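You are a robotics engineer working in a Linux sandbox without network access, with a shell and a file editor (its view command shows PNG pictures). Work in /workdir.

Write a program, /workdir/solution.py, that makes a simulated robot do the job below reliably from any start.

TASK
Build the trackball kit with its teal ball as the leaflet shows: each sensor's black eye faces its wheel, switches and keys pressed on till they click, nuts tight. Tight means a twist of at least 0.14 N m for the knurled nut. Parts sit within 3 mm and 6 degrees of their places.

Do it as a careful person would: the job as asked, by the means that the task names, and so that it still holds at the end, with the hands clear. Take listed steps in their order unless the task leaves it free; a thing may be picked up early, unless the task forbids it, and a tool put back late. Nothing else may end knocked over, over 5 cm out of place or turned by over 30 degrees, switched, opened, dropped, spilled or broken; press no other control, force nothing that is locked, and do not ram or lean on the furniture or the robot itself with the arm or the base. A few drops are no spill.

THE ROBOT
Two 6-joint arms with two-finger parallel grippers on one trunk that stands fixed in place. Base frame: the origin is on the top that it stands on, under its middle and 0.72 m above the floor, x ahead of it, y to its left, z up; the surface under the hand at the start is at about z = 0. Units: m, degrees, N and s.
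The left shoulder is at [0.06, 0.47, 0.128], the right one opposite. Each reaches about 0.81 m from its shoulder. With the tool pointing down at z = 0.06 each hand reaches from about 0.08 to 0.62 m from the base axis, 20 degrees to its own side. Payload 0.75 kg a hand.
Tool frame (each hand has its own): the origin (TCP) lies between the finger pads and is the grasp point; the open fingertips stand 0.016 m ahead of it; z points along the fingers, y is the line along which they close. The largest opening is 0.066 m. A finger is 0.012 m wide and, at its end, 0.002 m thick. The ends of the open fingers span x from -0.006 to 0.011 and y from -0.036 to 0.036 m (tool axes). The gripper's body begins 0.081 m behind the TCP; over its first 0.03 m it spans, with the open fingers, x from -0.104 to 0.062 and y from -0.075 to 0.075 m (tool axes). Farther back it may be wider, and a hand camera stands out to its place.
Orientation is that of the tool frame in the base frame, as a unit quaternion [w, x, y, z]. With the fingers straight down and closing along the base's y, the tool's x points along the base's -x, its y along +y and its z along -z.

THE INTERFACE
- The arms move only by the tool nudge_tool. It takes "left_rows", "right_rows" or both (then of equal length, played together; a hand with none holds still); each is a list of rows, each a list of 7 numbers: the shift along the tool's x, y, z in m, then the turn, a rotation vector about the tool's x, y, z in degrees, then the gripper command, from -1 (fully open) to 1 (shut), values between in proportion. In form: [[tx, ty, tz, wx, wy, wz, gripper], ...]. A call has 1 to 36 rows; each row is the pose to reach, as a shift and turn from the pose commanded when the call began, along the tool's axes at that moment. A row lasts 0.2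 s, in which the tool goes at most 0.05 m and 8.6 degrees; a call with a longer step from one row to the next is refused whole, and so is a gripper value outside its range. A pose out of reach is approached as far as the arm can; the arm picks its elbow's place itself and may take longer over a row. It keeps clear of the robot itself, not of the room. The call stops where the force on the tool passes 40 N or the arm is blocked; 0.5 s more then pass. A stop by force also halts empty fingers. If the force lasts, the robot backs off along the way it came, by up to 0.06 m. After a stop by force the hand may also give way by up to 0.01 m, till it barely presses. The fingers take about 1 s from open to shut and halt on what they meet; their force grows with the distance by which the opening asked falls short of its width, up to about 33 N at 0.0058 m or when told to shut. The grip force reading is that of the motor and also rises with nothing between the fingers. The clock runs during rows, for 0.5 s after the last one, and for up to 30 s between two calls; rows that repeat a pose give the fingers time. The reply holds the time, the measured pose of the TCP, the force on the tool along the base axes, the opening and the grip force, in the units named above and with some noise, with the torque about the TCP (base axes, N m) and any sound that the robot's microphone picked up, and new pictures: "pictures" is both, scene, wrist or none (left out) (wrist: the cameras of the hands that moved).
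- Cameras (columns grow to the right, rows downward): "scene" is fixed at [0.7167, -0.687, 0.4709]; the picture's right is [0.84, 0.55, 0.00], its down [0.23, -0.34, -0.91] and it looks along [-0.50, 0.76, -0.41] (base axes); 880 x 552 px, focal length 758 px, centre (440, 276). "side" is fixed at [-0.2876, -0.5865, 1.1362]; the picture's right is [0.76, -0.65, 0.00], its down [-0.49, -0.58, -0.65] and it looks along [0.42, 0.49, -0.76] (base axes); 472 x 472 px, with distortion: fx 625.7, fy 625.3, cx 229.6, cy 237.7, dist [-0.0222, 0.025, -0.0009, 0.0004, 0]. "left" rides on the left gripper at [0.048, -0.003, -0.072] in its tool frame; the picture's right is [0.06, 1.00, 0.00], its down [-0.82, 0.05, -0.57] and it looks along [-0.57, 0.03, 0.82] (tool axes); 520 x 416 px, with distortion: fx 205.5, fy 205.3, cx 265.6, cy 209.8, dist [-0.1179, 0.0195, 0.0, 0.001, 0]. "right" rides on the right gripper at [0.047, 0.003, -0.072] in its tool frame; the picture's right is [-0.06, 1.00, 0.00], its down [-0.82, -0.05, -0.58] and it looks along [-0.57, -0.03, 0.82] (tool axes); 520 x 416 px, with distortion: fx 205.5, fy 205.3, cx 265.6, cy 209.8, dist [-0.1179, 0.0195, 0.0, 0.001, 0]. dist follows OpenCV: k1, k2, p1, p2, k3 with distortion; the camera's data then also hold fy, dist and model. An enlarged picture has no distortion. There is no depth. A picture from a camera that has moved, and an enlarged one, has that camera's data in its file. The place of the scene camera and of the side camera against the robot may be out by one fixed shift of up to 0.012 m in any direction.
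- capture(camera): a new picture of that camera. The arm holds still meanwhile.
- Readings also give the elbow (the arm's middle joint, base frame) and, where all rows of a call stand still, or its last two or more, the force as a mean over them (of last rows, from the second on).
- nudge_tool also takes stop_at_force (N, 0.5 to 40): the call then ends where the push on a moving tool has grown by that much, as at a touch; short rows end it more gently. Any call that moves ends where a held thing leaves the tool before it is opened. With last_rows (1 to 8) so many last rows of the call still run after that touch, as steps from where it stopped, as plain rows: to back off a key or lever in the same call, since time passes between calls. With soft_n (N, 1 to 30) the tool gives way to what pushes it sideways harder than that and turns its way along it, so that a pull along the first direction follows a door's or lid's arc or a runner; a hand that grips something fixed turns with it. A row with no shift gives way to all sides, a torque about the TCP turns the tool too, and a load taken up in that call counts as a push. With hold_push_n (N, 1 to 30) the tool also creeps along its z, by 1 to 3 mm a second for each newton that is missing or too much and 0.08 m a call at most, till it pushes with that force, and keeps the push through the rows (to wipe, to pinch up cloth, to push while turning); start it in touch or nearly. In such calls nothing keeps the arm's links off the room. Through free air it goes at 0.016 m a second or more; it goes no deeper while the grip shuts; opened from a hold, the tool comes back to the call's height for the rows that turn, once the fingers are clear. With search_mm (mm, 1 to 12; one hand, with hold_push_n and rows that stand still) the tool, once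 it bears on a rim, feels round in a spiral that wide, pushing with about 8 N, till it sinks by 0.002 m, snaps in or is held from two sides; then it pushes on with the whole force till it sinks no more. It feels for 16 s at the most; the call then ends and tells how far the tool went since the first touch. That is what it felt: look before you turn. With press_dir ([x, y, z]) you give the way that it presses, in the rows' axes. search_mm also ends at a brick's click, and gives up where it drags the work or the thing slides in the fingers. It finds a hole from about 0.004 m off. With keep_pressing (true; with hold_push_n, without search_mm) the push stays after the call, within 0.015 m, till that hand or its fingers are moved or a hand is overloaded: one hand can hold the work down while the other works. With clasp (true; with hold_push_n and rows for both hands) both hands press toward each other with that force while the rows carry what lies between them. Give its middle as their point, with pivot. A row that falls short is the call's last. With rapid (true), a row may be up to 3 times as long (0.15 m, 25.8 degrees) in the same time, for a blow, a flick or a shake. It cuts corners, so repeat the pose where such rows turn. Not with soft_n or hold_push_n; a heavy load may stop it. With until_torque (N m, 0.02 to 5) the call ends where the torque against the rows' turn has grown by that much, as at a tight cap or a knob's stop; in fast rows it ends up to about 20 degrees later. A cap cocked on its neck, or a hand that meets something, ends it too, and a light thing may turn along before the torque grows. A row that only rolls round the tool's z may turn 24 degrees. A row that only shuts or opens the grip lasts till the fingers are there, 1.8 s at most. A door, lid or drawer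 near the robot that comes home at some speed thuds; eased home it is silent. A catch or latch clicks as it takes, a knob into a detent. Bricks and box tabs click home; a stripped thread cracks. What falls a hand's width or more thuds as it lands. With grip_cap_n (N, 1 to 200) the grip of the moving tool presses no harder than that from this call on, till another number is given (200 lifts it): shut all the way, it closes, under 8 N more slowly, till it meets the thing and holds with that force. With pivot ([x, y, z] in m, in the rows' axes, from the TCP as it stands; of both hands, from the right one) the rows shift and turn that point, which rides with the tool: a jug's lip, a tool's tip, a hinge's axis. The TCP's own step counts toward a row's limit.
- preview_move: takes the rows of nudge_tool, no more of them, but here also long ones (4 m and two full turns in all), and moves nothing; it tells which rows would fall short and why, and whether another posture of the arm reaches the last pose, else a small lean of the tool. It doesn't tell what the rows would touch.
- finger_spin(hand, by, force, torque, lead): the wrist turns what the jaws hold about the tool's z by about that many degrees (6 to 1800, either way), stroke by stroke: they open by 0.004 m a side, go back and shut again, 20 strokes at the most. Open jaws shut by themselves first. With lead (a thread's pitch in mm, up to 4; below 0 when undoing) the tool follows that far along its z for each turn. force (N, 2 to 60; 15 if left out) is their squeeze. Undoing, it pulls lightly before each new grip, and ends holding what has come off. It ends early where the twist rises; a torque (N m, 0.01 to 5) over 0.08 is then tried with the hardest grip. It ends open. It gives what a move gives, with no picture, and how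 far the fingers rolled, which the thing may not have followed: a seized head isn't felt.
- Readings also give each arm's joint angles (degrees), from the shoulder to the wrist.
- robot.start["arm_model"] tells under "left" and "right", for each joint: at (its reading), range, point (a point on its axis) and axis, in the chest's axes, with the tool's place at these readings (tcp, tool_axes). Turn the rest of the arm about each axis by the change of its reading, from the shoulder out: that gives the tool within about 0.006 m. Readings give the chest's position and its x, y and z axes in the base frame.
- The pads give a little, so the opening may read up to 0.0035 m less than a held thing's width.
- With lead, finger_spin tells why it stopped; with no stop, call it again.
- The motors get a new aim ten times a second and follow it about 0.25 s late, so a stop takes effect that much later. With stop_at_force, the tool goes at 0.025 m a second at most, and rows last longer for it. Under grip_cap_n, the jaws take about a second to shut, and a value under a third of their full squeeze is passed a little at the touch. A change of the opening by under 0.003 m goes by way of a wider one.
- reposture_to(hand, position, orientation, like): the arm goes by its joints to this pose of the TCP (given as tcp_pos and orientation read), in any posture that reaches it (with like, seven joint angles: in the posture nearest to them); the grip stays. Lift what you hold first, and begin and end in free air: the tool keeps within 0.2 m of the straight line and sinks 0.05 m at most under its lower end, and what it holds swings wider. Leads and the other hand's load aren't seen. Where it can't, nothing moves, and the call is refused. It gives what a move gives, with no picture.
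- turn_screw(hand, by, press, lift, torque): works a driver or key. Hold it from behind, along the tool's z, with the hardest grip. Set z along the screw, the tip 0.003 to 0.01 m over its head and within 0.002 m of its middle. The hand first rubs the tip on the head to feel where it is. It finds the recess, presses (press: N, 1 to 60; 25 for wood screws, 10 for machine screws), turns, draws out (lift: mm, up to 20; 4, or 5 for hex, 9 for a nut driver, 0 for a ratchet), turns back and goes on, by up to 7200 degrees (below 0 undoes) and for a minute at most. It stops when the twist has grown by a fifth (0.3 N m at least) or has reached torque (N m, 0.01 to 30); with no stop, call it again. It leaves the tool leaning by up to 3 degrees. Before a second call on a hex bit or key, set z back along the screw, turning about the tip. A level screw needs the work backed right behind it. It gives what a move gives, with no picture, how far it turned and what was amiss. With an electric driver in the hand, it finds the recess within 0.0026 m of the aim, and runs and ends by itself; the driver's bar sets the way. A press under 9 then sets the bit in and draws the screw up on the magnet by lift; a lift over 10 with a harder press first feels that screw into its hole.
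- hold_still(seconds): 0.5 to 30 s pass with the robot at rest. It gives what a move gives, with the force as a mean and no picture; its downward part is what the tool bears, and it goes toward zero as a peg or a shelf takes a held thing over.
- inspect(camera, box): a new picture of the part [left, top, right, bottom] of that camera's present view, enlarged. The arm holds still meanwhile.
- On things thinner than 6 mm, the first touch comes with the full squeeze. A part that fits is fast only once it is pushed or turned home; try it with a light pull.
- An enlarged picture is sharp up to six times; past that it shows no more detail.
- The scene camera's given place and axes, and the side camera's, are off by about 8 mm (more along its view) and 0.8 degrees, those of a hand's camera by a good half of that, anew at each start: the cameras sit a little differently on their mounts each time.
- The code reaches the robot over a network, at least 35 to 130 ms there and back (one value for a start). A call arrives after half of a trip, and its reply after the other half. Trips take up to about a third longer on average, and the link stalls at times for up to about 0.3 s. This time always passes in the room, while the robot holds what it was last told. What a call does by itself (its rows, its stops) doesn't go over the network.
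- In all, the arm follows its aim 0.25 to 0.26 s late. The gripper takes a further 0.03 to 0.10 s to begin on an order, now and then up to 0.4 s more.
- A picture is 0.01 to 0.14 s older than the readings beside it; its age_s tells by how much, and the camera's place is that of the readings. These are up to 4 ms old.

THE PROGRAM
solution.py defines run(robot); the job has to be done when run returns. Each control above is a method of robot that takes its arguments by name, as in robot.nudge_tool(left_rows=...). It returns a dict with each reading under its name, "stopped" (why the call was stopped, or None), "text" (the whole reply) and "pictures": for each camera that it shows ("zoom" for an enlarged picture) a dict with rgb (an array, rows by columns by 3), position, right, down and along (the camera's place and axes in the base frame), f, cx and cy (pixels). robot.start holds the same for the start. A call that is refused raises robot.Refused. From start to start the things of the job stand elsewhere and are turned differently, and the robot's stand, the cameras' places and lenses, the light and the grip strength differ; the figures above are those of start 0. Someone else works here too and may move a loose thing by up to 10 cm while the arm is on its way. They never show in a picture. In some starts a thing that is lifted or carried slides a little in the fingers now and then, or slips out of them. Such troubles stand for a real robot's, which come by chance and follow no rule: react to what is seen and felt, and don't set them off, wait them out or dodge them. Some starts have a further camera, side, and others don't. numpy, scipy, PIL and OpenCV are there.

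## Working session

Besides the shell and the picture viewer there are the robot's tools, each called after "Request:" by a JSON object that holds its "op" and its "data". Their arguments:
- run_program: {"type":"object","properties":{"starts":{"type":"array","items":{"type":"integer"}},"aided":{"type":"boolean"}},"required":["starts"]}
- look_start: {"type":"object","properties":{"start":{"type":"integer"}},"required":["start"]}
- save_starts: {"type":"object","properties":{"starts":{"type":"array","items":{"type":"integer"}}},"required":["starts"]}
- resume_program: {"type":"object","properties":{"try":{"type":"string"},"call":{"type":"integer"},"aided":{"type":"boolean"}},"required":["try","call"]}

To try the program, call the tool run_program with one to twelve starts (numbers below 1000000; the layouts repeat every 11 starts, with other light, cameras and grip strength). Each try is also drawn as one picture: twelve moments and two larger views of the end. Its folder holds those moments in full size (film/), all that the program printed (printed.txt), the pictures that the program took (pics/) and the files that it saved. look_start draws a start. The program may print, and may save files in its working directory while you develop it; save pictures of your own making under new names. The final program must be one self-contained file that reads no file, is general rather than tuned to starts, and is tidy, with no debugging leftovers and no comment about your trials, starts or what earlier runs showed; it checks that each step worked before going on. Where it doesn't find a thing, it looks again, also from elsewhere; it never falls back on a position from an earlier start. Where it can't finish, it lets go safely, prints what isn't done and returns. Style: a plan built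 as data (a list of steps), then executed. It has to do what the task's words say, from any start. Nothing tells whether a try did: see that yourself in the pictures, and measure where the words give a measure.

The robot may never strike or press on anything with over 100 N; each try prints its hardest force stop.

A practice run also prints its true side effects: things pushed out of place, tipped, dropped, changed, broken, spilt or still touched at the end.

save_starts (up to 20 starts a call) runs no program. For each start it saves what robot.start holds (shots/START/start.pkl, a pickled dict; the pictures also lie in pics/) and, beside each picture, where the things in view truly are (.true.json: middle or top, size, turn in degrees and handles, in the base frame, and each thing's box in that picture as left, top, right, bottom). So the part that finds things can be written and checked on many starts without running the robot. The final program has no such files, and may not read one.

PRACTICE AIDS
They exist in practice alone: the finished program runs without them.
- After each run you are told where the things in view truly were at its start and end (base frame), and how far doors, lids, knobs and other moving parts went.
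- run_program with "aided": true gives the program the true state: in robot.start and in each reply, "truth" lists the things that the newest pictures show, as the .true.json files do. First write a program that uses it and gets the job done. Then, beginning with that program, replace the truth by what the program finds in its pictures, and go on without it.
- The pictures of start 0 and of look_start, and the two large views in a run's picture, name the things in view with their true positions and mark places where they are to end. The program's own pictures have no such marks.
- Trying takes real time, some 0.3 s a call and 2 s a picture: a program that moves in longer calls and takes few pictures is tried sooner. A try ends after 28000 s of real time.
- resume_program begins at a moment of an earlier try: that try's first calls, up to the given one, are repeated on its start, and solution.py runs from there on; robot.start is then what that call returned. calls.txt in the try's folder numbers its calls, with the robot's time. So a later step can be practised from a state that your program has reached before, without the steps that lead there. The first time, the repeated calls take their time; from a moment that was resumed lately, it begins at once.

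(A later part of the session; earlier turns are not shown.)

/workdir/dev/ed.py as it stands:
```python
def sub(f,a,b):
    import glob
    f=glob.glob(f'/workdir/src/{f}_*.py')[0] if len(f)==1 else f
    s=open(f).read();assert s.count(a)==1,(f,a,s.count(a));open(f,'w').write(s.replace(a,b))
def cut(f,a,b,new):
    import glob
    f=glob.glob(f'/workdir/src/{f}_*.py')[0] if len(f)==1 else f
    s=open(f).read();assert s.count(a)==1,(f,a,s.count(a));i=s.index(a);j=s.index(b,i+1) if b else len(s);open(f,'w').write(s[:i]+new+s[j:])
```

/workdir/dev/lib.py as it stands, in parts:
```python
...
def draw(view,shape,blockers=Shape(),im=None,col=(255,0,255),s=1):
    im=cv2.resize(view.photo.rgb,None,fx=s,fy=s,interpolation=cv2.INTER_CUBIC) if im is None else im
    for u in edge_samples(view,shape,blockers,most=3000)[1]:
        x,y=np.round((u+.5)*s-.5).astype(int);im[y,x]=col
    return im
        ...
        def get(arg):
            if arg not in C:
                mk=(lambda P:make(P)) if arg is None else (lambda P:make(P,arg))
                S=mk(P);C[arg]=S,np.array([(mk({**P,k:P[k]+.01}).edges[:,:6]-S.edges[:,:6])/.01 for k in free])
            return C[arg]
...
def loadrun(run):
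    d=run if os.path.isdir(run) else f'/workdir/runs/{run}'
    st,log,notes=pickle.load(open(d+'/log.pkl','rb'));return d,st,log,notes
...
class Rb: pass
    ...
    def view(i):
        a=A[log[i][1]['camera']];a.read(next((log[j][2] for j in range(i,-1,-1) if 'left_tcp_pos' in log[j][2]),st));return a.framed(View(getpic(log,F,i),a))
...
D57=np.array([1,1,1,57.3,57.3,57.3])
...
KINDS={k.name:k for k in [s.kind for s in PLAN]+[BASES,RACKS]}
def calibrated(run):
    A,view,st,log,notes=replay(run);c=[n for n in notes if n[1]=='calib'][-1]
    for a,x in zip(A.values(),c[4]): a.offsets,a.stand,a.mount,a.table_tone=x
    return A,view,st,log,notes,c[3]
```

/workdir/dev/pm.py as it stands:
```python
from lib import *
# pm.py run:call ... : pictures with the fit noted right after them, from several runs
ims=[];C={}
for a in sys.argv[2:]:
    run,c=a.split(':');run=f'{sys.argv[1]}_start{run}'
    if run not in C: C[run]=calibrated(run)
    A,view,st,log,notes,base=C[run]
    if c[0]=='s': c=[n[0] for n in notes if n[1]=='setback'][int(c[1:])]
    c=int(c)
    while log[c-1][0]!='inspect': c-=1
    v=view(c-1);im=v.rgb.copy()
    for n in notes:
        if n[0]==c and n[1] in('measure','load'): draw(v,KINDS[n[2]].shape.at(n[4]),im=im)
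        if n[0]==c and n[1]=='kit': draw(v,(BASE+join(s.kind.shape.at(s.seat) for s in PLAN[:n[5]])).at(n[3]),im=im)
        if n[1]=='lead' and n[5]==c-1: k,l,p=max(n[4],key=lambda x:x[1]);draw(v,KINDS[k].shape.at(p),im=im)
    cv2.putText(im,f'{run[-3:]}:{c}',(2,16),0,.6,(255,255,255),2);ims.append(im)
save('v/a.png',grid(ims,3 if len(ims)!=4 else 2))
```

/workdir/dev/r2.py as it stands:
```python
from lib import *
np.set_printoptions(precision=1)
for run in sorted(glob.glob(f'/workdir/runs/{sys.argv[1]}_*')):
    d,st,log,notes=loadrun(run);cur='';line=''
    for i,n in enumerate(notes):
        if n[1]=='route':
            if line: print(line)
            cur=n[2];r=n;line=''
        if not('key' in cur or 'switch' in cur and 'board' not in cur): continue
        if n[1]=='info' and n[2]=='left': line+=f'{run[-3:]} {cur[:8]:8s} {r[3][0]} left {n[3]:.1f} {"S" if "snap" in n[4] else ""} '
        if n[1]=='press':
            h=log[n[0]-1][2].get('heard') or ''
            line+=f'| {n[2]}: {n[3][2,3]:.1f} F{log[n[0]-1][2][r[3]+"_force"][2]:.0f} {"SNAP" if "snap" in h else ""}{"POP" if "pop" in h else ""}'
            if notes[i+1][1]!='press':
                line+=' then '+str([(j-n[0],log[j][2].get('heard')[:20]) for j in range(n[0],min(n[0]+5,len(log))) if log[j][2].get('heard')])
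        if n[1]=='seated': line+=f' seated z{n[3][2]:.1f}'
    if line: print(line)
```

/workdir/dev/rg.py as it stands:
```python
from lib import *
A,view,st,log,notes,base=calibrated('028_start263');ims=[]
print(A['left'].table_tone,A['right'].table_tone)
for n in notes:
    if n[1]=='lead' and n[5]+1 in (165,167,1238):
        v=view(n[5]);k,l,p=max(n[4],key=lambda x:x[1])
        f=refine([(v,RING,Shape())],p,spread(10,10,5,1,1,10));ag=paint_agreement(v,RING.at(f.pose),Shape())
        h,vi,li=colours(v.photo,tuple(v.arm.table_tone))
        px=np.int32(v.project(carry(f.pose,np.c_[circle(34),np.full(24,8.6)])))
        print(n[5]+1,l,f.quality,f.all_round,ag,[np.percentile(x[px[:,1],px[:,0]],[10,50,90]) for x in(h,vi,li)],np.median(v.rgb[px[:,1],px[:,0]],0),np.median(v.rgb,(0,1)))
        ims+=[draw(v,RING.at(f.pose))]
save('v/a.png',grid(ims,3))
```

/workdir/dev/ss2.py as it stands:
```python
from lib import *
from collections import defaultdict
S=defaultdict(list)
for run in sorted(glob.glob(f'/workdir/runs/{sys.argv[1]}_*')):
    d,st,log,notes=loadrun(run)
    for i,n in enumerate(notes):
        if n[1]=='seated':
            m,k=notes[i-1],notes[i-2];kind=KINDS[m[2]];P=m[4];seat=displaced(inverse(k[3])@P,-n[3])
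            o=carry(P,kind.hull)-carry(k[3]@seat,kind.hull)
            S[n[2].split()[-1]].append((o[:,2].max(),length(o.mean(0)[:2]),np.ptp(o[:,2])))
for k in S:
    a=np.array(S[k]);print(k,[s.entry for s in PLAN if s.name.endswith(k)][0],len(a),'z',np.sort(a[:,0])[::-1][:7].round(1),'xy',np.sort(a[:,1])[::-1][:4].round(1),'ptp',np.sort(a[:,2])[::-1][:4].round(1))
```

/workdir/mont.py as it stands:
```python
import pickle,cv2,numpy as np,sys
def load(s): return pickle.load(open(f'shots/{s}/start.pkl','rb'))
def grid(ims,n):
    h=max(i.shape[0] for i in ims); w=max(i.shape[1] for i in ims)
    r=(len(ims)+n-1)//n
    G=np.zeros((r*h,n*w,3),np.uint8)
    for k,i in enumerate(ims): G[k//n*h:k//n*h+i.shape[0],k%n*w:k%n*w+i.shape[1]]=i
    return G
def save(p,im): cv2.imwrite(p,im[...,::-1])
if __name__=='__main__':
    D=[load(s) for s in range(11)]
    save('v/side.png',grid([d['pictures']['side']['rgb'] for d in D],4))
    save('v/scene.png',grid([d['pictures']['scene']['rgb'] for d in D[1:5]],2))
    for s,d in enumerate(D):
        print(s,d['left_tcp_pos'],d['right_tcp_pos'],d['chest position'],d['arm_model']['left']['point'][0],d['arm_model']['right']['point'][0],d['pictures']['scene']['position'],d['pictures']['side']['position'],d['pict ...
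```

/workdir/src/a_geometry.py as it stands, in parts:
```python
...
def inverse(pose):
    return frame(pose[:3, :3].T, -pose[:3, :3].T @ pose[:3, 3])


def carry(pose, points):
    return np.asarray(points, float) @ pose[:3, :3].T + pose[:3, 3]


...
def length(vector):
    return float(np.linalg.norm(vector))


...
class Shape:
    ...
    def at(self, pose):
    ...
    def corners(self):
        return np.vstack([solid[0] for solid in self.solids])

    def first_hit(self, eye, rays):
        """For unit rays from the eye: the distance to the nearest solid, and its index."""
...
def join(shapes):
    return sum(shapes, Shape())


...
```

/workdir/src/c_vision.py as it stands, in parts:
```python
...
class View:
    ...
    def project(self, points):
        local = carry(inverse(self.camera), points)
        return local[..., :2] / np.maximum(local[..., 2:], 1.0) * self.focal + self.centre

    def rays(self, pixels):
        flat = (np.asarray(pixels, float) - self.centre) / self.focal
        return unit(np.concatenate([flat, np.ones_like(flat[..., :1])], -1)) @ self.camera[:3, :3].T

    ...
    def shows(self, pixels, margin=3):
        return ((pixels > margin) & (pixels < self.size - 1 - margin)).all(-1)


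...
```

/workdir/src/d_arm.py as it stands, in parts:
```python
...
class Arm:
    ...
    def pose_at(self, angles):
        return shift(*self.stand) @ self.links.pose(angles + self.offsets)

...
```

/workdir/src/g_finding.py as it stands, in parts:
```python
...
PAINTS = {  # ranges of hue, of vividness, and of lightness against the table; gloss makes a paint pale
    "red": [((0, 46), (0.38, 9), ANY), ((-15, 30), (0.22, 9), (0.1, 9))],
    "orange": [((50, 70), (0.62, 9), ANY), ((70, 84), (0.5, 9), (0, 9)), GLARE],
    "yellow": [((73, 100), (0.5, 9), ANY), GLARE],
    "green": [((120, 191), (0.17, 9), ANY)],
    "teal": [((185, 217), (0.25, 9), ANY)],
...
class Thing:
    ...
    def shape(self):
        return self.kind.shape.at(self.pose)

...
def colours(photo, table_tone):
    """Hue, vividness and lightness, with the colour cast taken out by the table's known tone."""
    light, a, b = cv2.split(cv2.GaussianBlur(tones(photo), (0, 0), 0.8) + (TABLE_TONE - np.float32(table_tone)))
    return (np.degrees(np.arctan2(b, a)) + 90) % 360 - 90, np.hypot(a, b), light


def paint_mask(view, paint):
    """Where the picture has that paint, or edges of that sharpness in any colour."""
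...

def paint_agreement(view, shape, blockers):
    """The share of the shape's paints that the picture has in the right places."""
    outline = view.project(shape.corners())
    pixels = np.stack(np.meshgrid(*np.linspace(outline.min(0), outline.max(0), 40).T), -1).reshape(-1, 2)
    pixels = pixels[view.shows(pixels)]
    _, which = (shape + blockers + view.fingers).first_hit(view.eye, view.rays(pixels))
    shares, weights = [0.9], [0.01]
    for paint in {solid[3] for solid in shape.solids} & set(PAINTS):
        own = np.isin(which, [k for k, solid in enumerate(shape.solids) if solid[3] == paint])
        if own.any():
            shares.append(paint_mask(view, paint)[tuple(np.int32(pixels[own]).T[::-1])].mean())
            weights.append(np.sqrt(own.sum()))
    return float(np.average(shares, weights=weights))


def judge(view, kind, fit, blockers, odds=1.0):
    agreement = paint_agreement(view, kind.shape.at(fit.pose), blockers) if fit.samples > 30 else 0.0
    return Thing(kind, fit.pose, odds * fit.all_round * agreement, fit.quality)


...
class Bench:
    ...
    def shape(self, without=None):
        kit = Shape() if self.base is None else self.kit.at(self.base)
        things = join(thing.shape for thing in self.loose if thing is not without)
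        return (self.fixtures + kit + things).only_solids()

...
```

```bash
cd /workdir/dev; cat > pb.py <<'E'
import pickle,numpy as np,collections
R=pickle.load(open('pa.pkl','rb'))
def ag(cs,w):
    S,W=[.9],[.01]
    for p,m,C,mx in cs:
        wash=(C[2]>.1)&(C[1]<.5)&~m
        S.append(m.sum()/(len(m)-(1-w)*wash.sum()));W.append(len(m)**.5)
    return np.average(S,weights=W)
for name,f in (('old',lambda k,a,c:a*ag(c,1)),('w.2',lambda k,a,c:a*ag(c,.2)),('blend',lambda k,a,c:a*(ag(c,1)+(1-ag(c,1))*np.clip(1.5*(a-.45),0,1)*(k.split()[0] not in('red','yellow','teal'))))):
    print(name);T=collections.defaultdict(dict);F=collections.defaultdict(list)
    for k,ok,l,a,c,tag in R:
        x=round(float(f(k,a,c)),2)
        if ok: T[k][tag[:3]]=max(T[k].get(tag[:3],(0,)),(x,tag))
        else: F[k].append((x,tag))
    for k in T: print('  ',k,sorted(T[k].values())[:3],'F',sorted(F[k])[::-1][:4])
E
python3 pb.py
```

```text
old
   rack [(0.36, '254:78'), (0.38, '263:76'), (0.39, '220:78')] F [(0.28, '249:76'), (0.25, '230:76'), (0.2, '253:76'), (0.16, '246:76')]
   top plate [(0.63, '260:156'), (0.68, '249:152'), (0.69, '262:155')] F [(0.26, '263:189')]
   wrist rest [(0.51, '261:112'), (0.53, '230:95'), (0.55, '260:94')] F [(0.76, '227:93'), (0.39, '251:138'), (0.39, '228:109'), (0.39, '221:169')]
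   switch board [(0.56, '254:116'), (0.59, '243:122'), (0.59, '260:122')] F []
   ring [(0.29, '263:167'), (0.68, '260:169'), (0.69, '222:141')] F [(0.04, '254:158'), (0.03, '257:168'), (0.03, '224:204'), (0.02, '248:150')]
   teal ball [(0.66, '263:115'), (0.67, '220:108'), (0.69, '244:101')] F []
   red key [(0.74, '254:139'), (0.81, '225:138'), (0.82, '255:96')] F [(0.17, '250:109'), (0.06, '263:110'), (0.06, '262:132'), (0.06, '260:142')]
   yellow key [(0.7, '263:120'), (0.71, '224:121'), (0.74, '250:100')] F [(0.06, '260:115'), (0.06, '253:128'), (0.06, '253:108'), (0.06, '249:137')]
   red switch [(0.57, '251:125'), (0.6, '262:125'), (0.66, '226:121')] F [(0.44, '246:160'), (0.19, '254:132'), (0.19, '247:124'), (0.18, '251:130')]
   yellow switch [(0.49, '263:130'), (0.6, '257:137'), (0.62, '224:138')] F [(0.18, '260:115'), (0.17, '255:111'), (0.16, '261:102'), (0.16, '253:108')]
   sensor [(0.54, '229:147'), (0.54, '258:149'), (0.58, '225:150')] F [(0.39, '254:155'), (0.38, '254:224'), (0.38, '254:180'), (0.26, '246:101')]
   nut [(0.43, '260:176'), (0.49, '254:174'), (0.51, '225:184')] F [(0.51, '230:162'), (0.39, '227:165'), (0.36, '246:175'), (0.32, '263:194')]
w.2
   rack [(0.41, '220:78'), (0.45, '243:78'), (0.48, '254:78')] F [(0.29, '249:76'), (0.26, '230:76'), (0.21, '253:76'), (0.17, '246:76')]
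   top plate [(0.63, '260:156'), (0.68, '249:152'), (0.69, '262:155')] F [(0.26, '263:189')]
   wrist rest [(0.51, '261:112'), (0.53, '230:95'), (0.56, '246:94')] F [(0.76, '227:93'), (0.61, '228:109'), (0.39, '251:138'), (0.39, '221:169')]
   switch board [(0.56, '254:116'), (0.59, '243:122'), (0.59, '260:122')] F []
   ring [(0.53, '263:167'), (0.68, '260:169'), (0.69, '222:141')] F [(0.04, '254:158'), (0.03, '257:168'), (0.03, '224:204'), (0.02, '248:150')]
   teal ball [(0.67, '263:115'), (0.69, '220:108'), (0.7, '250:122')] F []
   red key [(0.74, '254:139'), (0.81, '225:138'), (0.82, '255:96')] F [(0.17, '250:109'), (0.07, '230:105'), (0.06, '263:110'), (0.06, '262:132')]
   yellow key [(0.7, '263:120'), (0.72, '224:121'), (0.74, '250:100')] F [(0.06, '260:115'), (0.06, '253:128'), (0.06, '253:108'), (0.06, '249:137')]
   red switch [(0.57, '251:125'), (0.6, '262:125'), (0.66, '226:121')] F [(0.45, '246:160'), (0.19, '254:132'), (0.19, '247:124'), (0.18, '251:130')]
   yellow switch [(0.62, '224:138'), (0.62, '257:137'), (0.63, '228:130')] F [(0.18, '260:115'), (0.17, '255:111'), (0.16, '261:102'), (0.16, '253:108')]
   sensor [(0.54, '229:147'), (0.54, '258:149'), (0.58, '225:150')] F [(0.39, '254:155'), (0.38, '254:224'), (0.38, '254:180'), (0.26, '246:101')]
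   nut [(0.43, '260:176'), (0.49, '254:174'), (0.51, '225:184')] F [(0.51, '230:162'), (0.39, '227:165'), (0.36, '246:175'), (0.32, '263:194')]
blend
   rack [(0.39, '220:78'), (0.42, '254:78'), (0.44, '243:78')] F [(0.28, '249:76'), (0.25, '230:76'), (0.2, '253:76'), (0.16, '246:76')]
   top plate [(0.64, '260:156'), (0.69, '249:152'), (0.7, '262:155')] F [(0.26, '263:189')]
   wrist rest [(0.51, '261:112'), (0.54, '230:95'), (0.55, '260:94')] F [(0.76, '227:93'), (0.52, '228:109'), (0.4, '251:138'), (0.39, '221:169')]
   switch board [(0.63, '254:116'), (0.65, '243:122'), (0.65, '260:122')] F []
   ring [(0.53, '263:167'), (0.69, '222:141'), (0.7, '260:169')] F [(0.04, '254:158'), (0.03, '257:168'), (0.03, '224:204'), (0.02, '248:150')]
   teal ball [(0.66, '263:115'), (0.67, '220:108'), (0.69, '244:101')] F []
   red key [(0.74, '254:139'), (0.81, '225:138'), (0.82, '255:96')] F [(0.17, '250:109'), (0.06, '263:110'), (0.06, '262:132'), (0.06, '260:142')]
   yellow key [(0.7, '263:120'), (0.71, '224:121'), (0.74, '250:100')] F [(0.06, '260:115'), (0.06, '253:128'), (0.06, '253:108'), (0.06, '249:137')]
   red switch [(0.57, '251:125'), (0.6, '262:125'), (0.66, '226:121')] F [(0.44, '246:160'), (0.19, '254:132'), (0.19, '247:124'), (0.18, '251:130')]
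   yellow switch [(0.49, '263:130'), (0.6, '257:137'), (0.62, '224:138')] F [(0.18, '260:115'), (0.17, '255:111'), (0.16, '261:102'), (0.16, '253:108')]
   sensor [(0.57, '229:151'), (0.59, '225:150'), (0.59, '251:162')] F [(0.4, '254:155'), (0.39, '254:224'), (0.39, '254:180'), (0.28, '246:101')]
   nut [(0.43, '260:176'), (0.49, '254:174'), (0.51, '225:184')] F [(0.51, '230:162'), (0.39, '227:165'), (0.36, '246:175'), (0.32, '263:194')]
```

```bash
cd /workdir/dev; cat > pk.py <<'E'
from lib import *
# pk.py run:start:call:kind ...
ims=[]
for a in sys.argv[1:]:
    r,s,c,k=a.split(':');A,view,st,log,notes,base=calibrated(f'{r}_start{s}');v=view(int(c)-1);im=v.rgb.copy()
    for n in notes:
        if n[1]=='lead' and n[5]==int(c)-1:
            for kk,l,p in n[4]:
                if k in kk: draw(v,KINDS[kk].shape.at(p),im=im);cv2.putText(im,f'{s}:{c} {kk} {l:.2f}',(2,16),0,.6,(255,255,255),2)
    ims.append(im)
save('v/a.png',grid(ims,3))
E
python3 pk.py 022:228:109:rest 024:251:138:rest "024:246:160:red sw" 022:230:162:nut 022:227:165:nut 028:254:155:sensor
```

```text
(no output)
```

View /workdir/dev/v/a.png

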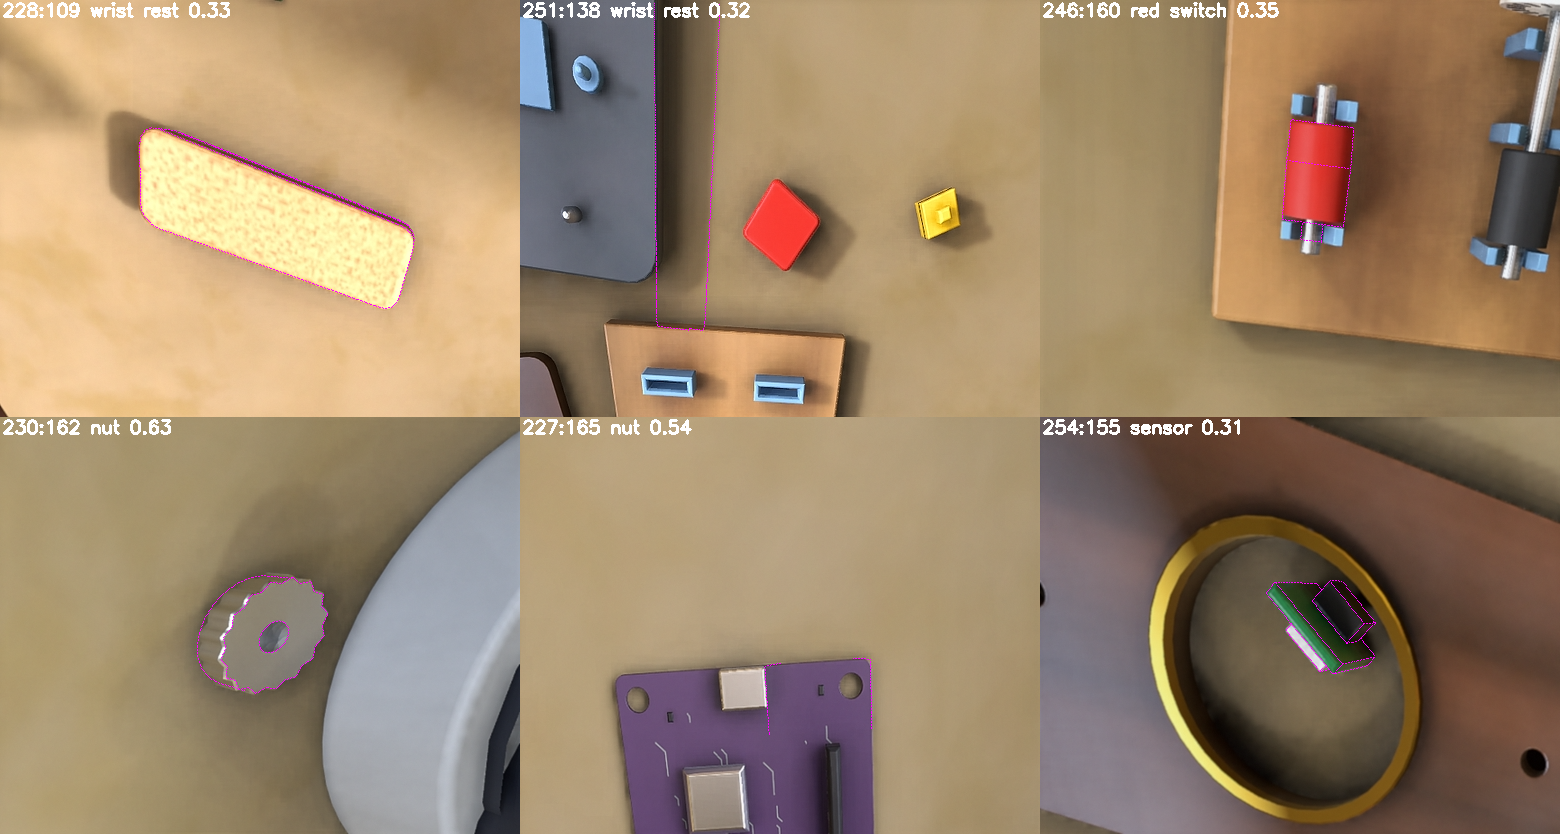

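```bash
cd /workdir/dev; python3 - <<'E'
from ed import *
cut('g','def paint_agreement','def judge','''def paint_agreement(view, shape, blockers):
    """The share of the shape's paints that the picture has in the right places; glare counts little against it."""
    outline = view.project(shape.corners())
    pixels = np.stack(np.meshgrid(*np.linspace(outline.min(0), outline.max(0), 40).T), -1).reshape(-1, 2)
    pixels = pixels[view.shows(pixels)]
    _, which = (shape + blockers + view.fingers).first_hit(view.eye, view.rays(pixels))
    _, vividness, lightness = colours(view.photo, tuple(view.arm.table_tone))
    shares, weights = [0.9], [0.01]
    for paint in {solid[3] for solid in shape.solids} & set(PAINTS):
        own = np.isin(which, [k for k, solid in enumerate(shape.solids) if solid[3] == paint])
        if own.any():
            places = tuple(np.int32(pixels[own]).T[::-1])
            agrees, glares = paint_mask(view, paint)[places], (lightness[places] > 0.1) & (vividness[places] < 0.5)
            shares.append(np.average(agrees, weights=np.where(glares & ~agrees, 0.15, 1)))
            weights.append(np.sqrt(own.sum()))
    return float(np.average(shares, weights=weights))


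''')
E
python3 rg.py; cat lg.py | head -40; python3 lg.py 028_start262 "first sensor"; python3 - <<'E'
from lib import *
d,st,log,notes=loadrun('028_start261')
for i,n in enumerate(notes):
    if n[1]=='setback': print([m[2] for m in notes[:i] if m[1]=='route'][-1],n)
E
```

```text
[5.26 0.16 0.34] [5.3 0.1 0.3]
165 0.142575414873693 0.8452166984413098 0.7887543049344219 0.47274386942092633 [array([70.27, 72.15, 74.24]), array([0.34, 0.36, 0.38]), array([0.13, 0.14, 0.16])] [255.  209.  142.5] [240. 200. 143.]
167 0.28876077475279804 0.8372792891655845 0.7786204967321713 0.721089513593044 [array([79.71, 82.66, 85.41]), array([0.29, 0.31, 0.33]), array([0.17, 0.19, 0.2 ])] [255.  226.  154.5] [245. 202. 147.]
1238 0.14167831190226482 0.8397036397727895 0.7886989427642804 0.5125149693851807 [array([76.29, 78.95, 81.33]), array([0.31, 0.32, 0.35]), array([0.16, 0.17, 0.19])] [255.  219.  150.5] [251. 210. 150.]
from lib import *
np.set_printoptions(precision=1)
def f(x): return ' '.join(f'{v:.1f}' for v in np.ravel(x))
def show(run,only=None,kinds=None):
    d,st,log,notes=loadrun(run);cur='';last=''
    for n in notes:
        k=n[1]
        if k=='route': cur=n[2]
        if only and not any(o in cur for o in only): continue
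        if kinds and k not in kinds: continue
        if k=='route': s=f'\n== {n[2]} {n[3]} c{n[4]:.0f} w{n[5]} g{f(n[6])} {"" if n[7] else "RELAY "+f(n[9][:2,3])}'
        elif k=='measure': s=f'meas {n[3]:.2f} z{n[4][2,3]:.1f} [{f(n[5]*D57)}]'
        elif k=='grasp': s=f'grasp [{f(n[2]*D57)}]'
        elif k=='shut': s=f'shut {n[2]:.1f}'
        elif k=='load': s=f'load {n[3]:.2f} [{f(n[5]*D57)}]'
        elif k=='kit': s=f'kit {n[2]:.2f} [{f(n[4]*D57)}]'
        elif k=='sink': s=f'{"sink " if last!=k else ""}p{n[2]:.0f}({f(n[3][:3])})'
        elif k=='press': s=f'press {n[2]} {f(n[3][:3,3])} {"CLICK" if "click" in n[4] else ""} F{f(log[n[0]-1][2][[q for q in log[n[0]-1][1] if "rows" in q][0][:-4]+"force"])}'
        elif k=='seated': s=f'SEATED [{f(n[3]*D57)}]'
        elif k=='spin': s='spin '+n[2].split('left_tcp')[0][:330].replace('\n',' ')+f(n[3][:3,3])
        elif k in('setback','cpu','info'): s=k.upper()+' '+' '.join(x if isinstance(x,str) else f(x) for x in n[2:])
        else: continue
        print((s if k=='sink' and last==k else f'{s} @{n[0]}' if k in('route','setback','load','measure') else s),end='; ');last=k
    print()
if __name__=='__main__': show(sys.argv[1],sys.argv[2].split(',') if len(sys.argv)>2 and sys.argv[2] else None,sys.argv[3].split(',') if len(sys.argv)>3 else None)

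== first sensor left c4 w18 g7.0 7.0  @181; meas 0.78 z-0.1 [-0.6 -0.5 -0.2 -0.5 0.8 -0.1] @185; meas 0.78 z0.1 [-0.3 -0.3 0.2 -0.2 0.2 0.0] @187; meas 0.75 z0.1 [-0.3 0.3 0.0 -0.0 0.1 0.1] @194; grasp [0.0 0.1 -0.2 0.4 0.3 0.2]; shut 17.0; load 0.74 [-0.2 0.2 -0.2 -0.3 0.5 0.4] @204; kit 0.73 [0.4 0.7 -0.5 -0.1 -0.1 -0.3]; load 0.71 [0.1 0.2 -0.0 -0.3 1.4 0.3] @212; kit 0.71 [0.3 -0.3 0.7 -0.2 -0.0 -0.0]; sink p2(0.2 0.1 16.9); p2(-1.3 0.7 13.7); p2(-1.6 0.8 11.4); p0(-1.1 0.5 7.7); p2(-0.5 0.1 7.4); p2(-0.3 0.4 4.6); p2(-0.1 0.2 3.6); p4(-0.1 0.2 3.4); p6(-0.2 -0.3 3.1); load 0.69 [0.2 0.1 0.0 -0.2 1.7 0.4] @223; INFO left 3.0 ; load 0.79 [0.3 0.2 -0.1 -0.2 1.7 0.2] @229; kit 0.72 [-0.0 0.0 -0.7 -0.0 0.1 -0.0]; sink p0(0.5 -1.1 19.8); p2(0.2 -0.9 19.1); p0(-0.9 1.1 13.8); p0(-0.5 0.2 10.2); p0(-0.3 -0.2 9.2); p0(-0.4 -0.3 7.5); p2(-0.4 -0.4 7.3); p4(-0.2 -0.6 7.1); p6(-0.2 -0.6 7.0); load 0.73 [1.0 0.3 -0.5 -0.5 2.8 0.2] @240; INFO left 7.4 ; load 0.78 [0.7 0.2 0.1 -0.2 2.8 0.1] @247; kit 0.72 [0.0 0.3 0.2 -0.1 -0.1 0.1]; sink p0(0.4 -0.4 16.4); p2(0.7 -1.4 15.6); p0(-0.5 0.6 11.6); p0(-0.6 -0.3 10.0); p0(-0.7 -0.3 8.2); p2(-0.8 -0.9 7.6); p4(-0.7 -0.9 7.5); p6(-0.6 -1.0 7.5); load 0.72 [0.9 0.4 -0.3 -0.7 2.8 0.1] @257; INFO left 7.9 ; load 0.79 [0.7 0.2 0.1 -0.3 3.0 0.2] @263; kit 0.71 [-0.2 -0.2 0.1 0.0 0.0 -0.2]; sink p0(0.0 0.7 17.4); p0(0.7 -0.1 16.0); p2(0.5 -0.0 15.6); p0(-0.9 0.4 10.8); p0(-0.6 0.2 8.9); p0(-0.4 -0.1 7.8); p2(-0.4 -0.3 7.7); p4(-0.4 -0.4 7.6); p6(-0.5 -0.5 7.4); load 0.71 [0.9 0.3 -0.2 -0.6 2.9 0.1] @274; INFO left 7.7 ; SETBACK the first sensor does not go in @275; INFO follow 0.6 0.2 0.3 0.0 -0.0 -0.0 -0.0; INFO follow 0.6 -0.1 -0.1 0.0 -0.0 -0.0 -0.0; sink p0(0.7 0.3 8.8); p0(-0.4 -0.7 7.1); p0(-1.0 -1.0 5.5); p0(-0.9 0.9 3.6); p0(-1.1 -0.8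 0.7); p2(-0.7 -0.2 -0.0); p4(0.1 -0.2 -0.4); 
== first sensor left c4 w18 g7.0 7.0  @293; meas 0.77 z-0.1 [0.1 -0.2 -0.3 -0.1 0.2 -0.3] @296; meas 0.78 z0.1 [-0.7 -0.3 0.2 -0.1 0.4 0.1] @298; meas 0.75 z0.2 [0.1 0.1 0.2 -0.2 0.2 -0.0] @303; grasp [-0.1 -0.4 0.2 0.2 -0.3 0.1]; shut 17.3; load 0.74 [-0.1 0.1 0.1 -0.1 0.2 0.0] @311; kit 0.74 [0.1 0.9 -0.4 -0.1 -0.2 -0.3]; load 0.71 [0.3 0.1 0.4 0.1 1.3 0.0] @316; kit 0.71 [-0.2 -0.0 1.5 -0.0 0.1 -0.0]; sink p0(0.3 -0.3 13.6); p0(-0.0 0.2 10.7); p0(-0.1 -0.4 8.9); p0(-0.1 -0.3 7.8); p0(-0.0 -0.4 6.8); p0(-0.0 -0.4 5.9); p0(-0.2 -0.1 4.7); p0(-0.4 -0.3 3.2); p0(-0.0 -0.4 -0.8); p2(-0.0 -0.4 -0.8); p4(0.0 -0.6 -0.8); p6(0.1 -0.6 -0.9); load 0.67 [0.3 0.1 0.3 0.0 1.4 -0.0] @330; INFO left -0.9 ; kit 0.71 [0.8 -0.9 -1.2 0.0 -0.1 0.2]; meas 0.35 z16.3 [-0.1 -0.2 0.6 -0.0 0.8 0.1] @336; SEATED [0.1 0.2 0.6 0.1 -0.8 0.1]; 
top plate (671, 'setback', 'stopped in row 10 (left hand): the held thing left the tool; the commanded pose is now the measured one')
```

```bash
cd /workdir/dev; python3 pm.py 028 262:274 261:665 261:671; python3 lg.py 028_start261 "top plate"; python3 - <<'E'
from lib import *
A,view,st,log,notes,base=calibrated('028_start262')
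v=view(273);a=v.arm;kp=[n for n in notes if n[1]=='kit' and n[0]<275][-1][3]
T=inverse(kp)@a.pose_at(v.angles);print(T,v.width)
print('post top in tool',carry(inverse(T),[57,0,71]))
for i in range(264,275):
    r=log[i][2]
    if 'left_force' in r: print(i,r['left_force'],r['left_gripper_width'])
d,st,log,notes=loadrun('028_start261')
for i in range(655,680):
    r=log[i][2]
    if 'left_force' in r: print(i,r['left_tcp_pos'],r['left_force'],r['left_gripper_width'],r.get('heard'),r['stopped'])
    else: print(i,log[i][0])
E
```

```text
== top plate left c4 w20.6 g7.0 7.0  @652; meas 0.67 z0.3 [0.0 -0.1 -0.3 -0.4 -0.8 -0.2] @658; meas 0.75 z0.1 [-0.4 0.3 -0.2 -0.1 0.1 -0.0] @660; meas 0.76 z0.3 [0.3 -0.5 0.3 0.1 0.1 0.0] @665; grasp [0.4 -0.5 -0.4 0.2 -0.1 -0.1]; shut 20.2; SETBACK stopped in row 10 (left hand): the held thing left the tool; the commanded pose is now the measured one @671; INFO follow 0.4 0.1 -1.0 0.2 -0.0 0.0 -0.0; INFO follow 0.5 0.1 0.0 0.2 -0.0 -0.0 0.0; 
== top plate left c4 w20.6 g7.0 7.0  @687; meas 0.65 z0.2 [0.3 0.2 -0.4 0.1 -0.9 -0.1] @691; meas 0.76 z0.3 [0.5 0.2 0.1 -0.3 -0.1 0.0] @693; meas 0.78 z0.3 [0.4 -0.6 -0.0 -0.0 -0.1 -0.2] @698; grasp [0.5 0.3 0.6 0.1 -0.3 0.2]; shut 20.1; load 0.81 [0.3 -0.0 0.6 0.0 0.1 0.0] @704; kit 0.67 [-0.0 1.3 0.3 -0.4 -0.3 0.1]; load 0.82 [0.3 0.0 0.6 -0.0 0.1 0.0] @711; kit 0.64 [-0.0 -0.2 -0.1 -0.0 0.0 -0.0]; sink p0(0.1 0.1 27.7); p0(-0.3 0.3 23.3); p0(0.0 0.4 17.8); p0(0.5 0.0 13.4); p0(0.2 0.1 9.3); p0(-0.3 0.3 4.0); p0(-0.1 -0.3 1.1); p0(0.0 -0.2 -1.6); load 0.81 [0.2 0.2 -0.3 -1.3 0.3 0.1] @721; INFO left -1.6 ; kit 0.61 [-0.7 0.1 0.2 0.0 -0.0 0.1]; meas 0.79 z47.6 [0.8 -1.1 -0.9 0.6 -0.1 -0.2] @727; SEATED [1.2 0.7 -0.9 0.2 0.6 -0.2]; 
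[[ 1.    0.   -0.05 40.35]
 [ 0.01 -1.    0.01 24.82]
 [-0.05 -0.01 -1.   57.96]
 [ 0.    0.    0.    1.  ]] 17.2
post top in tool [ 15.86  24.72 -14.17]
264 [1.6, -1.6, 2.6] 0.0172
265 [-0.3, 0.9, 2.5] 0.0172
266 [0.3, 0.6, 3.3] 0.0172
267 [-3.6, 7.9, 0.3] 0.0172
268 [-2.9, 6.0, 1.9] 0.0172
269 [-1.7, 4.2, 2.8] 0.0172
270 [-1.1, 3.5, 4.3] 0.0172
271 [1.4, 0.7, 7.4] 0.0172
272 [0.2, -0.4, 8.4] 0.0172
274 [1.0, -3.6, -1.1] 0.0172
655 [0.364, 0.3306, 0.147] [-7.5, 3.0, -3.5] 0.035 None None
656 [0.4111, 0.2154, 0.1071] [0.5, 0.9, -1.0] 0.035 None None
657 inspect
658 [0.4104, 0.2129, 0.04] [2.4, -2.4, -0.1] 0.035 None None
659 inspect
660 [0.4106, 0.2143, 0.0324] [0.0, 0.6, 3.1] 0.035 None None
661 [0.4108, 0.2141, 0.0286] [1.9, -1.6, 2.7] 0.035 None None
662 [0.4096, 0.2154, 0.0246] [0.5, -1.2, 3.3] 0.035 None None
663 [0.41, 0.2161, 0.0221] [1.6, -0.1, 3.6] 0.035 None None
664 inspect
665 [0.4095, 0.2144, 0.019] [1.5, -1.8, 2.1] 0.035 None None
666 [0.4106, 0.2145, 0.0189] [2.5, -1.4, -0.2] 0.035 None None
667 [0.4106, 0.2145, 0.0189] [1.6, -2.1, -0.6] 0.035 None None
668 [0.4099, 0.215, 0.0189] [-3.3, 1.9, 0.1] 0.0202 None None
669 [0.4091, 0.216, 0.033] [3.3, -2.3, -1.7] 0.0202 None None
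670 [0.3904, 0.1627, 0.1035] [9.3, -8.0, 0.4] 0.0001 None stopped in row 10 (left hand): the held thing left the tool; the commanded pose is now the measured one
671 [0.3902, 0.163, 0.1035] [8.1, -8.5, -0.3] 0.0001 None None
672 [0.3883, 0.1659, 0.1313] [-0.3, 2.4, -1.4] 0.0001 None None
673 [0.3466, 0.3188, 0.1712] [7.1, -4.1, 2.0] 0.0001 None None
674 [0.3049, 0.4742, 0.2027] [0.0, 0.0, 1.0] 0.0001 None None
675 [0.3048, 0.4742, 0.2027] [-0.1, -0.5, 0.0] 0.0001 None None
676 inspect
677 inspect
678 [0.3048, 0.4742, 0.2026] [0.8, -0.6, 0.4] 0.0001 None None
679 [0.3536, 0.2712, 0.201] [2.9, -1.6, 1.3] 0.0657 None None
```

View /workdir/dev/v/a.png

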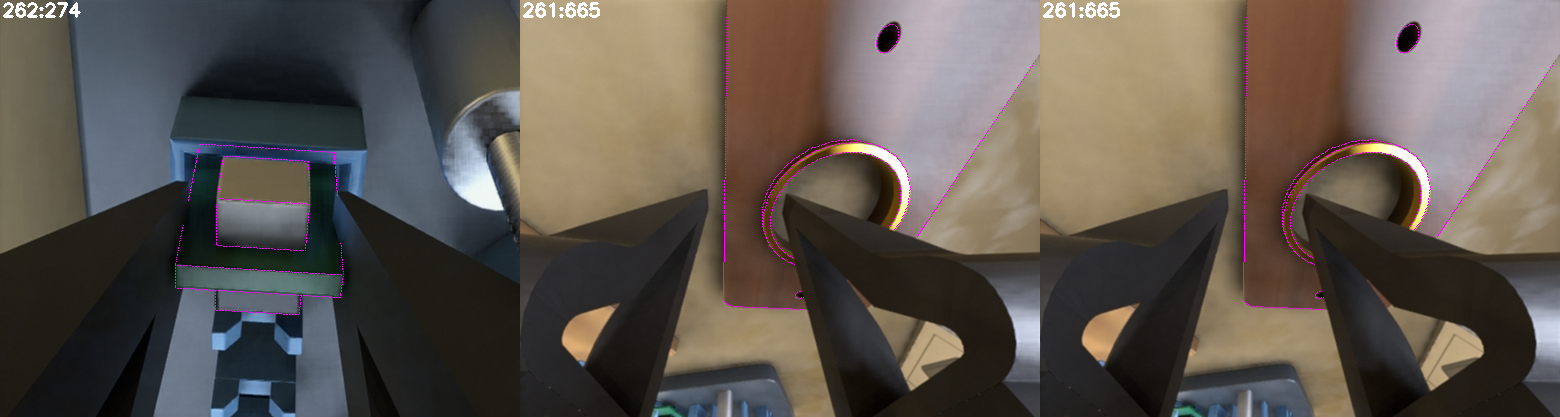

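```bash
cd /workdir/dev; cat > sl.py <<'E'
from lib import *
# per run: the largest in-hand change of each step, and the plate's tilt
for run in sorted(r for a in sys.argv[1:] for r in glob.glob(f'/workdir/runs/{a}_*')):
    d,st,log,notes=loadrun(run);big=[];pl=[]
    for n in notes:
        if n[1]=='load':
            t=n[5]*D57
            if n[2]=='top plate': pl.append(f'{t[2]:.1f}/{t[3]:.1f}')
            if length(t[:3])>3.2 and n[2] not in [b[0] for b in big]: big.append((n[2],t[:3].round(1).tolist()))
    print(run[-3:],'grip',max(l[2].get('left_gripper_force',0) for l in log),'plate',pl,big,[l[2]['stopped'][:20] for l in log if l[2].get('stopped') and 'left the' in l[2]['stopped']])
E
python3 sl.py 022 024 028
```

```text
220 grip 28.9 plate ['-0.8/-0.8', '-0.9/-0.7', '-3.4/-4.1'] [('top plate', [0.3, 0.5, -3.4]), ('wrist rest', [0.9, 0.5, 3.5])] []
221 grip 33.7 plate [] [] []
222 grip 25.7 plate [] [('slotted roller', [-4.2, 0.8, -1.5])] []
223 grip 21.8 plate ['-0.5/-0.6', '-0.5/-0.5', '-3.7/-4.7'] [('top plate', [-0.1, 0.6, -3.7])] []
224 grip 25.9 plate ['-0.4/-1.2', '-0.5/-1.1', '-3.1/-4.9'] [('sensor', [3.2, -0.4, -1.0]), ('top plate', [0.5, 0.6, -3.1])] []
225 grip 32.9 plate ['-0.5/-1.5', '-0.5/-1.4', '-1.1/-2.7'] [('yellow key', [1.1, -0.1, 3.2]), ('nut', [-4.1, 0.5, -0.5])] []
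226 grip 31.8 plate ['0.2/0.4', '0.2/0.5', '-1.2/2.5'] [('wrist rest', [-3.6, 0.0, 0.4])] []
227 grip 24.7 plate ['-1.0/-0.7', '-1.1/-0.6', '-4.1/-4.8'] [('top plate', [-0.0, 0.5, -4.1]), ('teal ball', [-0.6, -0.2, 3.8])] []
228 grip 32.8 plate ['-0.6/1.4', '-0.7/1.4', '-3.7/5.3'] [('red switch', [1.0, -0.5, 3.0]), ('top plate', [0.1, -0.5, -3.7])] []
229 grip 33.9 plate ['-0.4/-0.1', '-0.5/-0.3', '-3.8/3.8'] [('yellow key', [-2.0, 0.1, -2.6]), ('top plate', [0.5, -0.3, -3.8])] []
230 grip 33.8 plate ['-3.0/-1.0', '-3.2/-0.7', '-5.3/-3.5'] [('sensor', [2.5, -0.3, 2.2]), ('top plate', [-0.1, 0.5, -5.3])] []
242 grip 22.7 plate ['-0.5/-0.1', '-0.5/-0.1', '-2.7/-3.3'] [('ring', [1.8, 0.1, -3.1])] []
243 grip 21.9 plate [] [] []
244 grip 22.8 plate ['-0.8/0.3', '-0.9/0.4', '-5.0/-5.1'] [('top plate', [-0.1, 0.6, -5.0])] ['stopped in row 4 (le', 'stopped in row 4 (le', 'stopped in row 4 (le', 'stopped in row 9 (le', 'stopped in row 3 (le', 'stopped in row 8 (le', 'stopped in row 3 (le', 'stopped in row 7 (le', 'stopped in row 3 (le', 'stopped in row 3 (le', 'stopped in row 8 (le', 'stopped in row 1 (le', 'stopped in row 4 (le', 'stopped in row 3 (le', 'stopped in row 3 (le', 'stopped in row 3 (le', 'stopped in row 8 (le', 'stopped in row 3 (le', 'stopped in row 7 (le', 'stopped in row 3 (le', 'stopped in row 3 (le', 'stopped in row 4 (le', 'stopped in row 10 (l', 'stopped in row 1 (ri']
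245 grip 33.9 plate ['0.2/-1.1', '0.2/-0.9', '-2.6/-4.4'] [] []
246 grip 31.1 plate ['-0.1/-2.8', '-0.2/-2.6', '-1.4/-4.6'] [('sensor', [0.9, 0.1, 5.3]), ('nut', [0.8, 0.1, -3.2])] []
247 grip 25.8 plate ['1.7/-3.1', '1.7/-3.0', '0.0/-0.2', '0.0/-0.2', '-2.9/-4.1'] [] []
248 grip 33.7 plate ['0.4/0.5', '0.4/0.5', '-1.9/3.6'] [] []
249 grip 32.8 plate ['0.4/-0.5', '0.1/-1.1', '-4.3/-6.1', '-4.3/-5.9', '-4.5/-5.8'] [('sensor', [-0.3, -0.0, 3.5]), ('red key', [-0.1, 0.0, 4.9]), ('top plate', [0.7, 0.8, -4.3])] ['stopped in row 4 (ri', 'stopped in row 4 (ri']
250 grip 33.8 plate ['-1.2/-0.7', '-1.3/-0.6', '-4.2/-4.7'] [('switch board', [-0.5, -0.1, 5.3]), ('top plate', [0.0, 0.7, -4.2])] []
251 grip 32.8 plate ['-0.3/0.7', '-0.3/0.7', '-1.6/2.6'] [('nut', [2.7, -0.0, 2.6])] []
252 grip 20.8 plate ['-1.5/-0.6', '-1.6/-0.5', '-4.8/-4.4'] [('top plate', [0.4, 0.5, -4.8])] ['stopped in row 3 (le', 'stopped in row 4 (le', 'stopped in row 4 (ri']
253 grip 31.7 plate ['-0.7/-0.8', '-0.8/-0.5', '-2.1/-1.2'] [] []
254 grip 30.0 plate ['0.8/-3.2', '0.7/-3.0', '0.5/-3.8'] [] []
255 grip 23.9 plate ['-1.2/-0.5', '-1.2/-0.3', '-2.4/-1.7'] [] []
256 grip 33.9 plate ['-1.0/-0.5', '-1.1/-0.4', '-1.3/-0.5'] [('nut', [2.8, -0.0, 5.5])] []
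257 grip 33.8 plate ['-1.4/-0.9', '-1.5/-0.8', '-3.4/-3.7'] [('top plate', [-0.4, 0.4, -3.4]), ('nut', [1.2, 0.2, -5.2])] []
258 grip 31.8 plate ['-0.2/-1.0', '-0.3/-0.9', '-0.9/-2.1'] [] []
259 grip 33.9 plate ['-0.1/0.1', '-0.2/0.2', '-1.2/1.7'] [('nut', [-2.8, -0.2, -2.0])] []
260 grip 25.9 plate ['-0.0/-1.4', '-0.5/-2.1', '-1.1/-1.8'] [('nut', [-2.3, -0.2, 4.7])] []
261 grip 28.3 plate ['0.6/0.0', '0.6/-0.0', '-0.3/-1.3'] [] ['stopped in row 10 (l']
262 grip 24.8 plate ['-0.7/-0.7', '-0.7/-0.7', '-3.0/2.9'] [] []
263 grip 21.8 plate ['-0.7/-0.4', '-1.7/-2.8', '-1.6/-1.7'] [] []
```

```bash
cd /workdir/dev; cat > nt.py <<'E'
from lib import *
for run in sorted(r for a in sys.argv[1:] for r in glob.glob(f'/workdir/runs/{a}_*')):
    d,st,log,notes=loadrun(run);o=''
    for n in notes:
        if n[1]=='route' and 'nut' in n[2]: o+=f'\n   {n[3][0]} '
        if n[1]=='info' and n[2]=='stroke': o+=f'{n[3][2]:.0f} '
        if n[1]=='info' and n[2]=='wrench': o+=f'[f{n[3]:.0f}: '+' '.join(f'{x:.0f}' for x in n[4][1:])+'] '
    print(run[-3:],o)
E
python3 nt.py 028; python3 r2.py 028 2>&1 | tail -15; python3 ss2.py 028 2>&1 | tail -20
```

```text
    from pathlib import Path
    from ._local import *
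    import ntpath
  File "<frozen importlib._bootstrap>", line 1360, in _find_and_load
  File "<frozen importlib._bootstrap>", line 1331, in _find_and_load_unlocked
  File "<frozen importlib._bootstrap>", line 935, in _load_unlocked
  File "<frozen importlib._bootstrap>", line 1176, in exec_module
  File "<frozen ntpath>", line 172, in <module>
  File "/workdir/dev/nt.py", line 3, in <module>
    d,st,log,notes=loadrun(run);o=''
                   ^^^^^^^
NameError: name 'loadrun' is not defined
  File "<frozen importlib._bootstrap>", line 1420, in _handle_fromlist
    import numpy.testing as testing
    from ._private import extbuild
    import pathlib
    from ._local import *
    import ntpath
  File "<frozen importlib._bootstrap>", line 1360, in _find_and_load
  File "<frozen importlib._bootstrap>", line 1331, in _find_and_load_unlocked
  File "<frozen importlib._bootstrap>", line 935, in _load_unlocked
  File "<frozen importlib._bootstrap>", line 1176, in exec_module
  File "<frozen ntpath>", line 172, in <module>
  File "/workdir/dev/nt.py", line 3, in <module>
    d,st,log,notes=loadrun(run);o=''
                   ^^^^^^^
NameError: name 'loadrun' is not definedTraceback (most recent call last):
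  File "/workdir/dev/nt.py", line 1, in <module>
    from lib import *
  File "/workdir/dev/lib.py", line 3, in <module>
    for _f in sorted(glob.glob('/workdir/src/*.py')): exec(compile(open(_f).read(),_f,'exec'))
                                                      ~~~~^^^^^^^^^^^^^^^^^^^^^^^^^^^^^^^^^^^^
  File "/workdir/src/a_geometry.py", line 8, in <module>
    from scipy.spatial import ConvexHull
    from ._kdtree import *
    from ._ckdtree import cKDTree, cKDTreeNode  # type: ignore[import-not-found]
    ^^^^^^^^^^^^^^^^^^^^^^^^^^^^^^^^^^^^^^^^^^
  File "scipy/spatial/_ckdtree.pyx", line 11, in init scipy.spatial._ckdtree
    from ._base import *
    from ._sputils import (asmatrix, check_reshape_kwargs, check_shape,
                           get_sum_dtype, isdense, isscalarlike, _todata,
                           matrix, validateaxis, getdtype, is_pydata_spmatrix)
    from scipy._lib._util import np_long, np_ulong
    from scipy._lib._array_api import (Array, array_namespace, is_lazy_array,
                                       is_numpy, is_marray, xp_result_device,
                                       xp_size, xp_result_type)
    from scipy._lib.array_api_compat import (
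    ...<11 lines>...
    )
    from numpy import *  # noqa: F403  # pyright: ignore[reportWildcardImportFromLibrary]
    ^^^^^^^^^^^^^^^^^^^
  File "<frozen importlib._bootstrap>", line 1418, in _handle_fromlist
  File "<frozen importlib._bootstrap>", line 1420, in _handle_fromlist
    import numpy.f2py as f2py
    from . import diagnose, f2py2e
    from . import (
    ...<8 lines>...
    )
    from .crackfortran import markoutercomma
    from pathlib import Path
    from ._local import *
    import ntpath
  File "<frozen importlib._bootstrap>", line 1360, in _find_and_load
  File "<frozen importlib._bootstrap>", line 1331, in _find_and_load_unlocked
  File "<frozen importlib._bootstrap>", line 935, in _load_unlocked
  File "<frozen importlib._bootstrap>", line 1176, in exec_module
  File "<frozen ntpath>", line 172, in <module>
  File "/workdir/dev/nt.py", line 3, in <module>
    d,st,log,notes=loadrun(run);o=''
                   ^^^^^^^
NameError: name 'loadrun' is not defined
```

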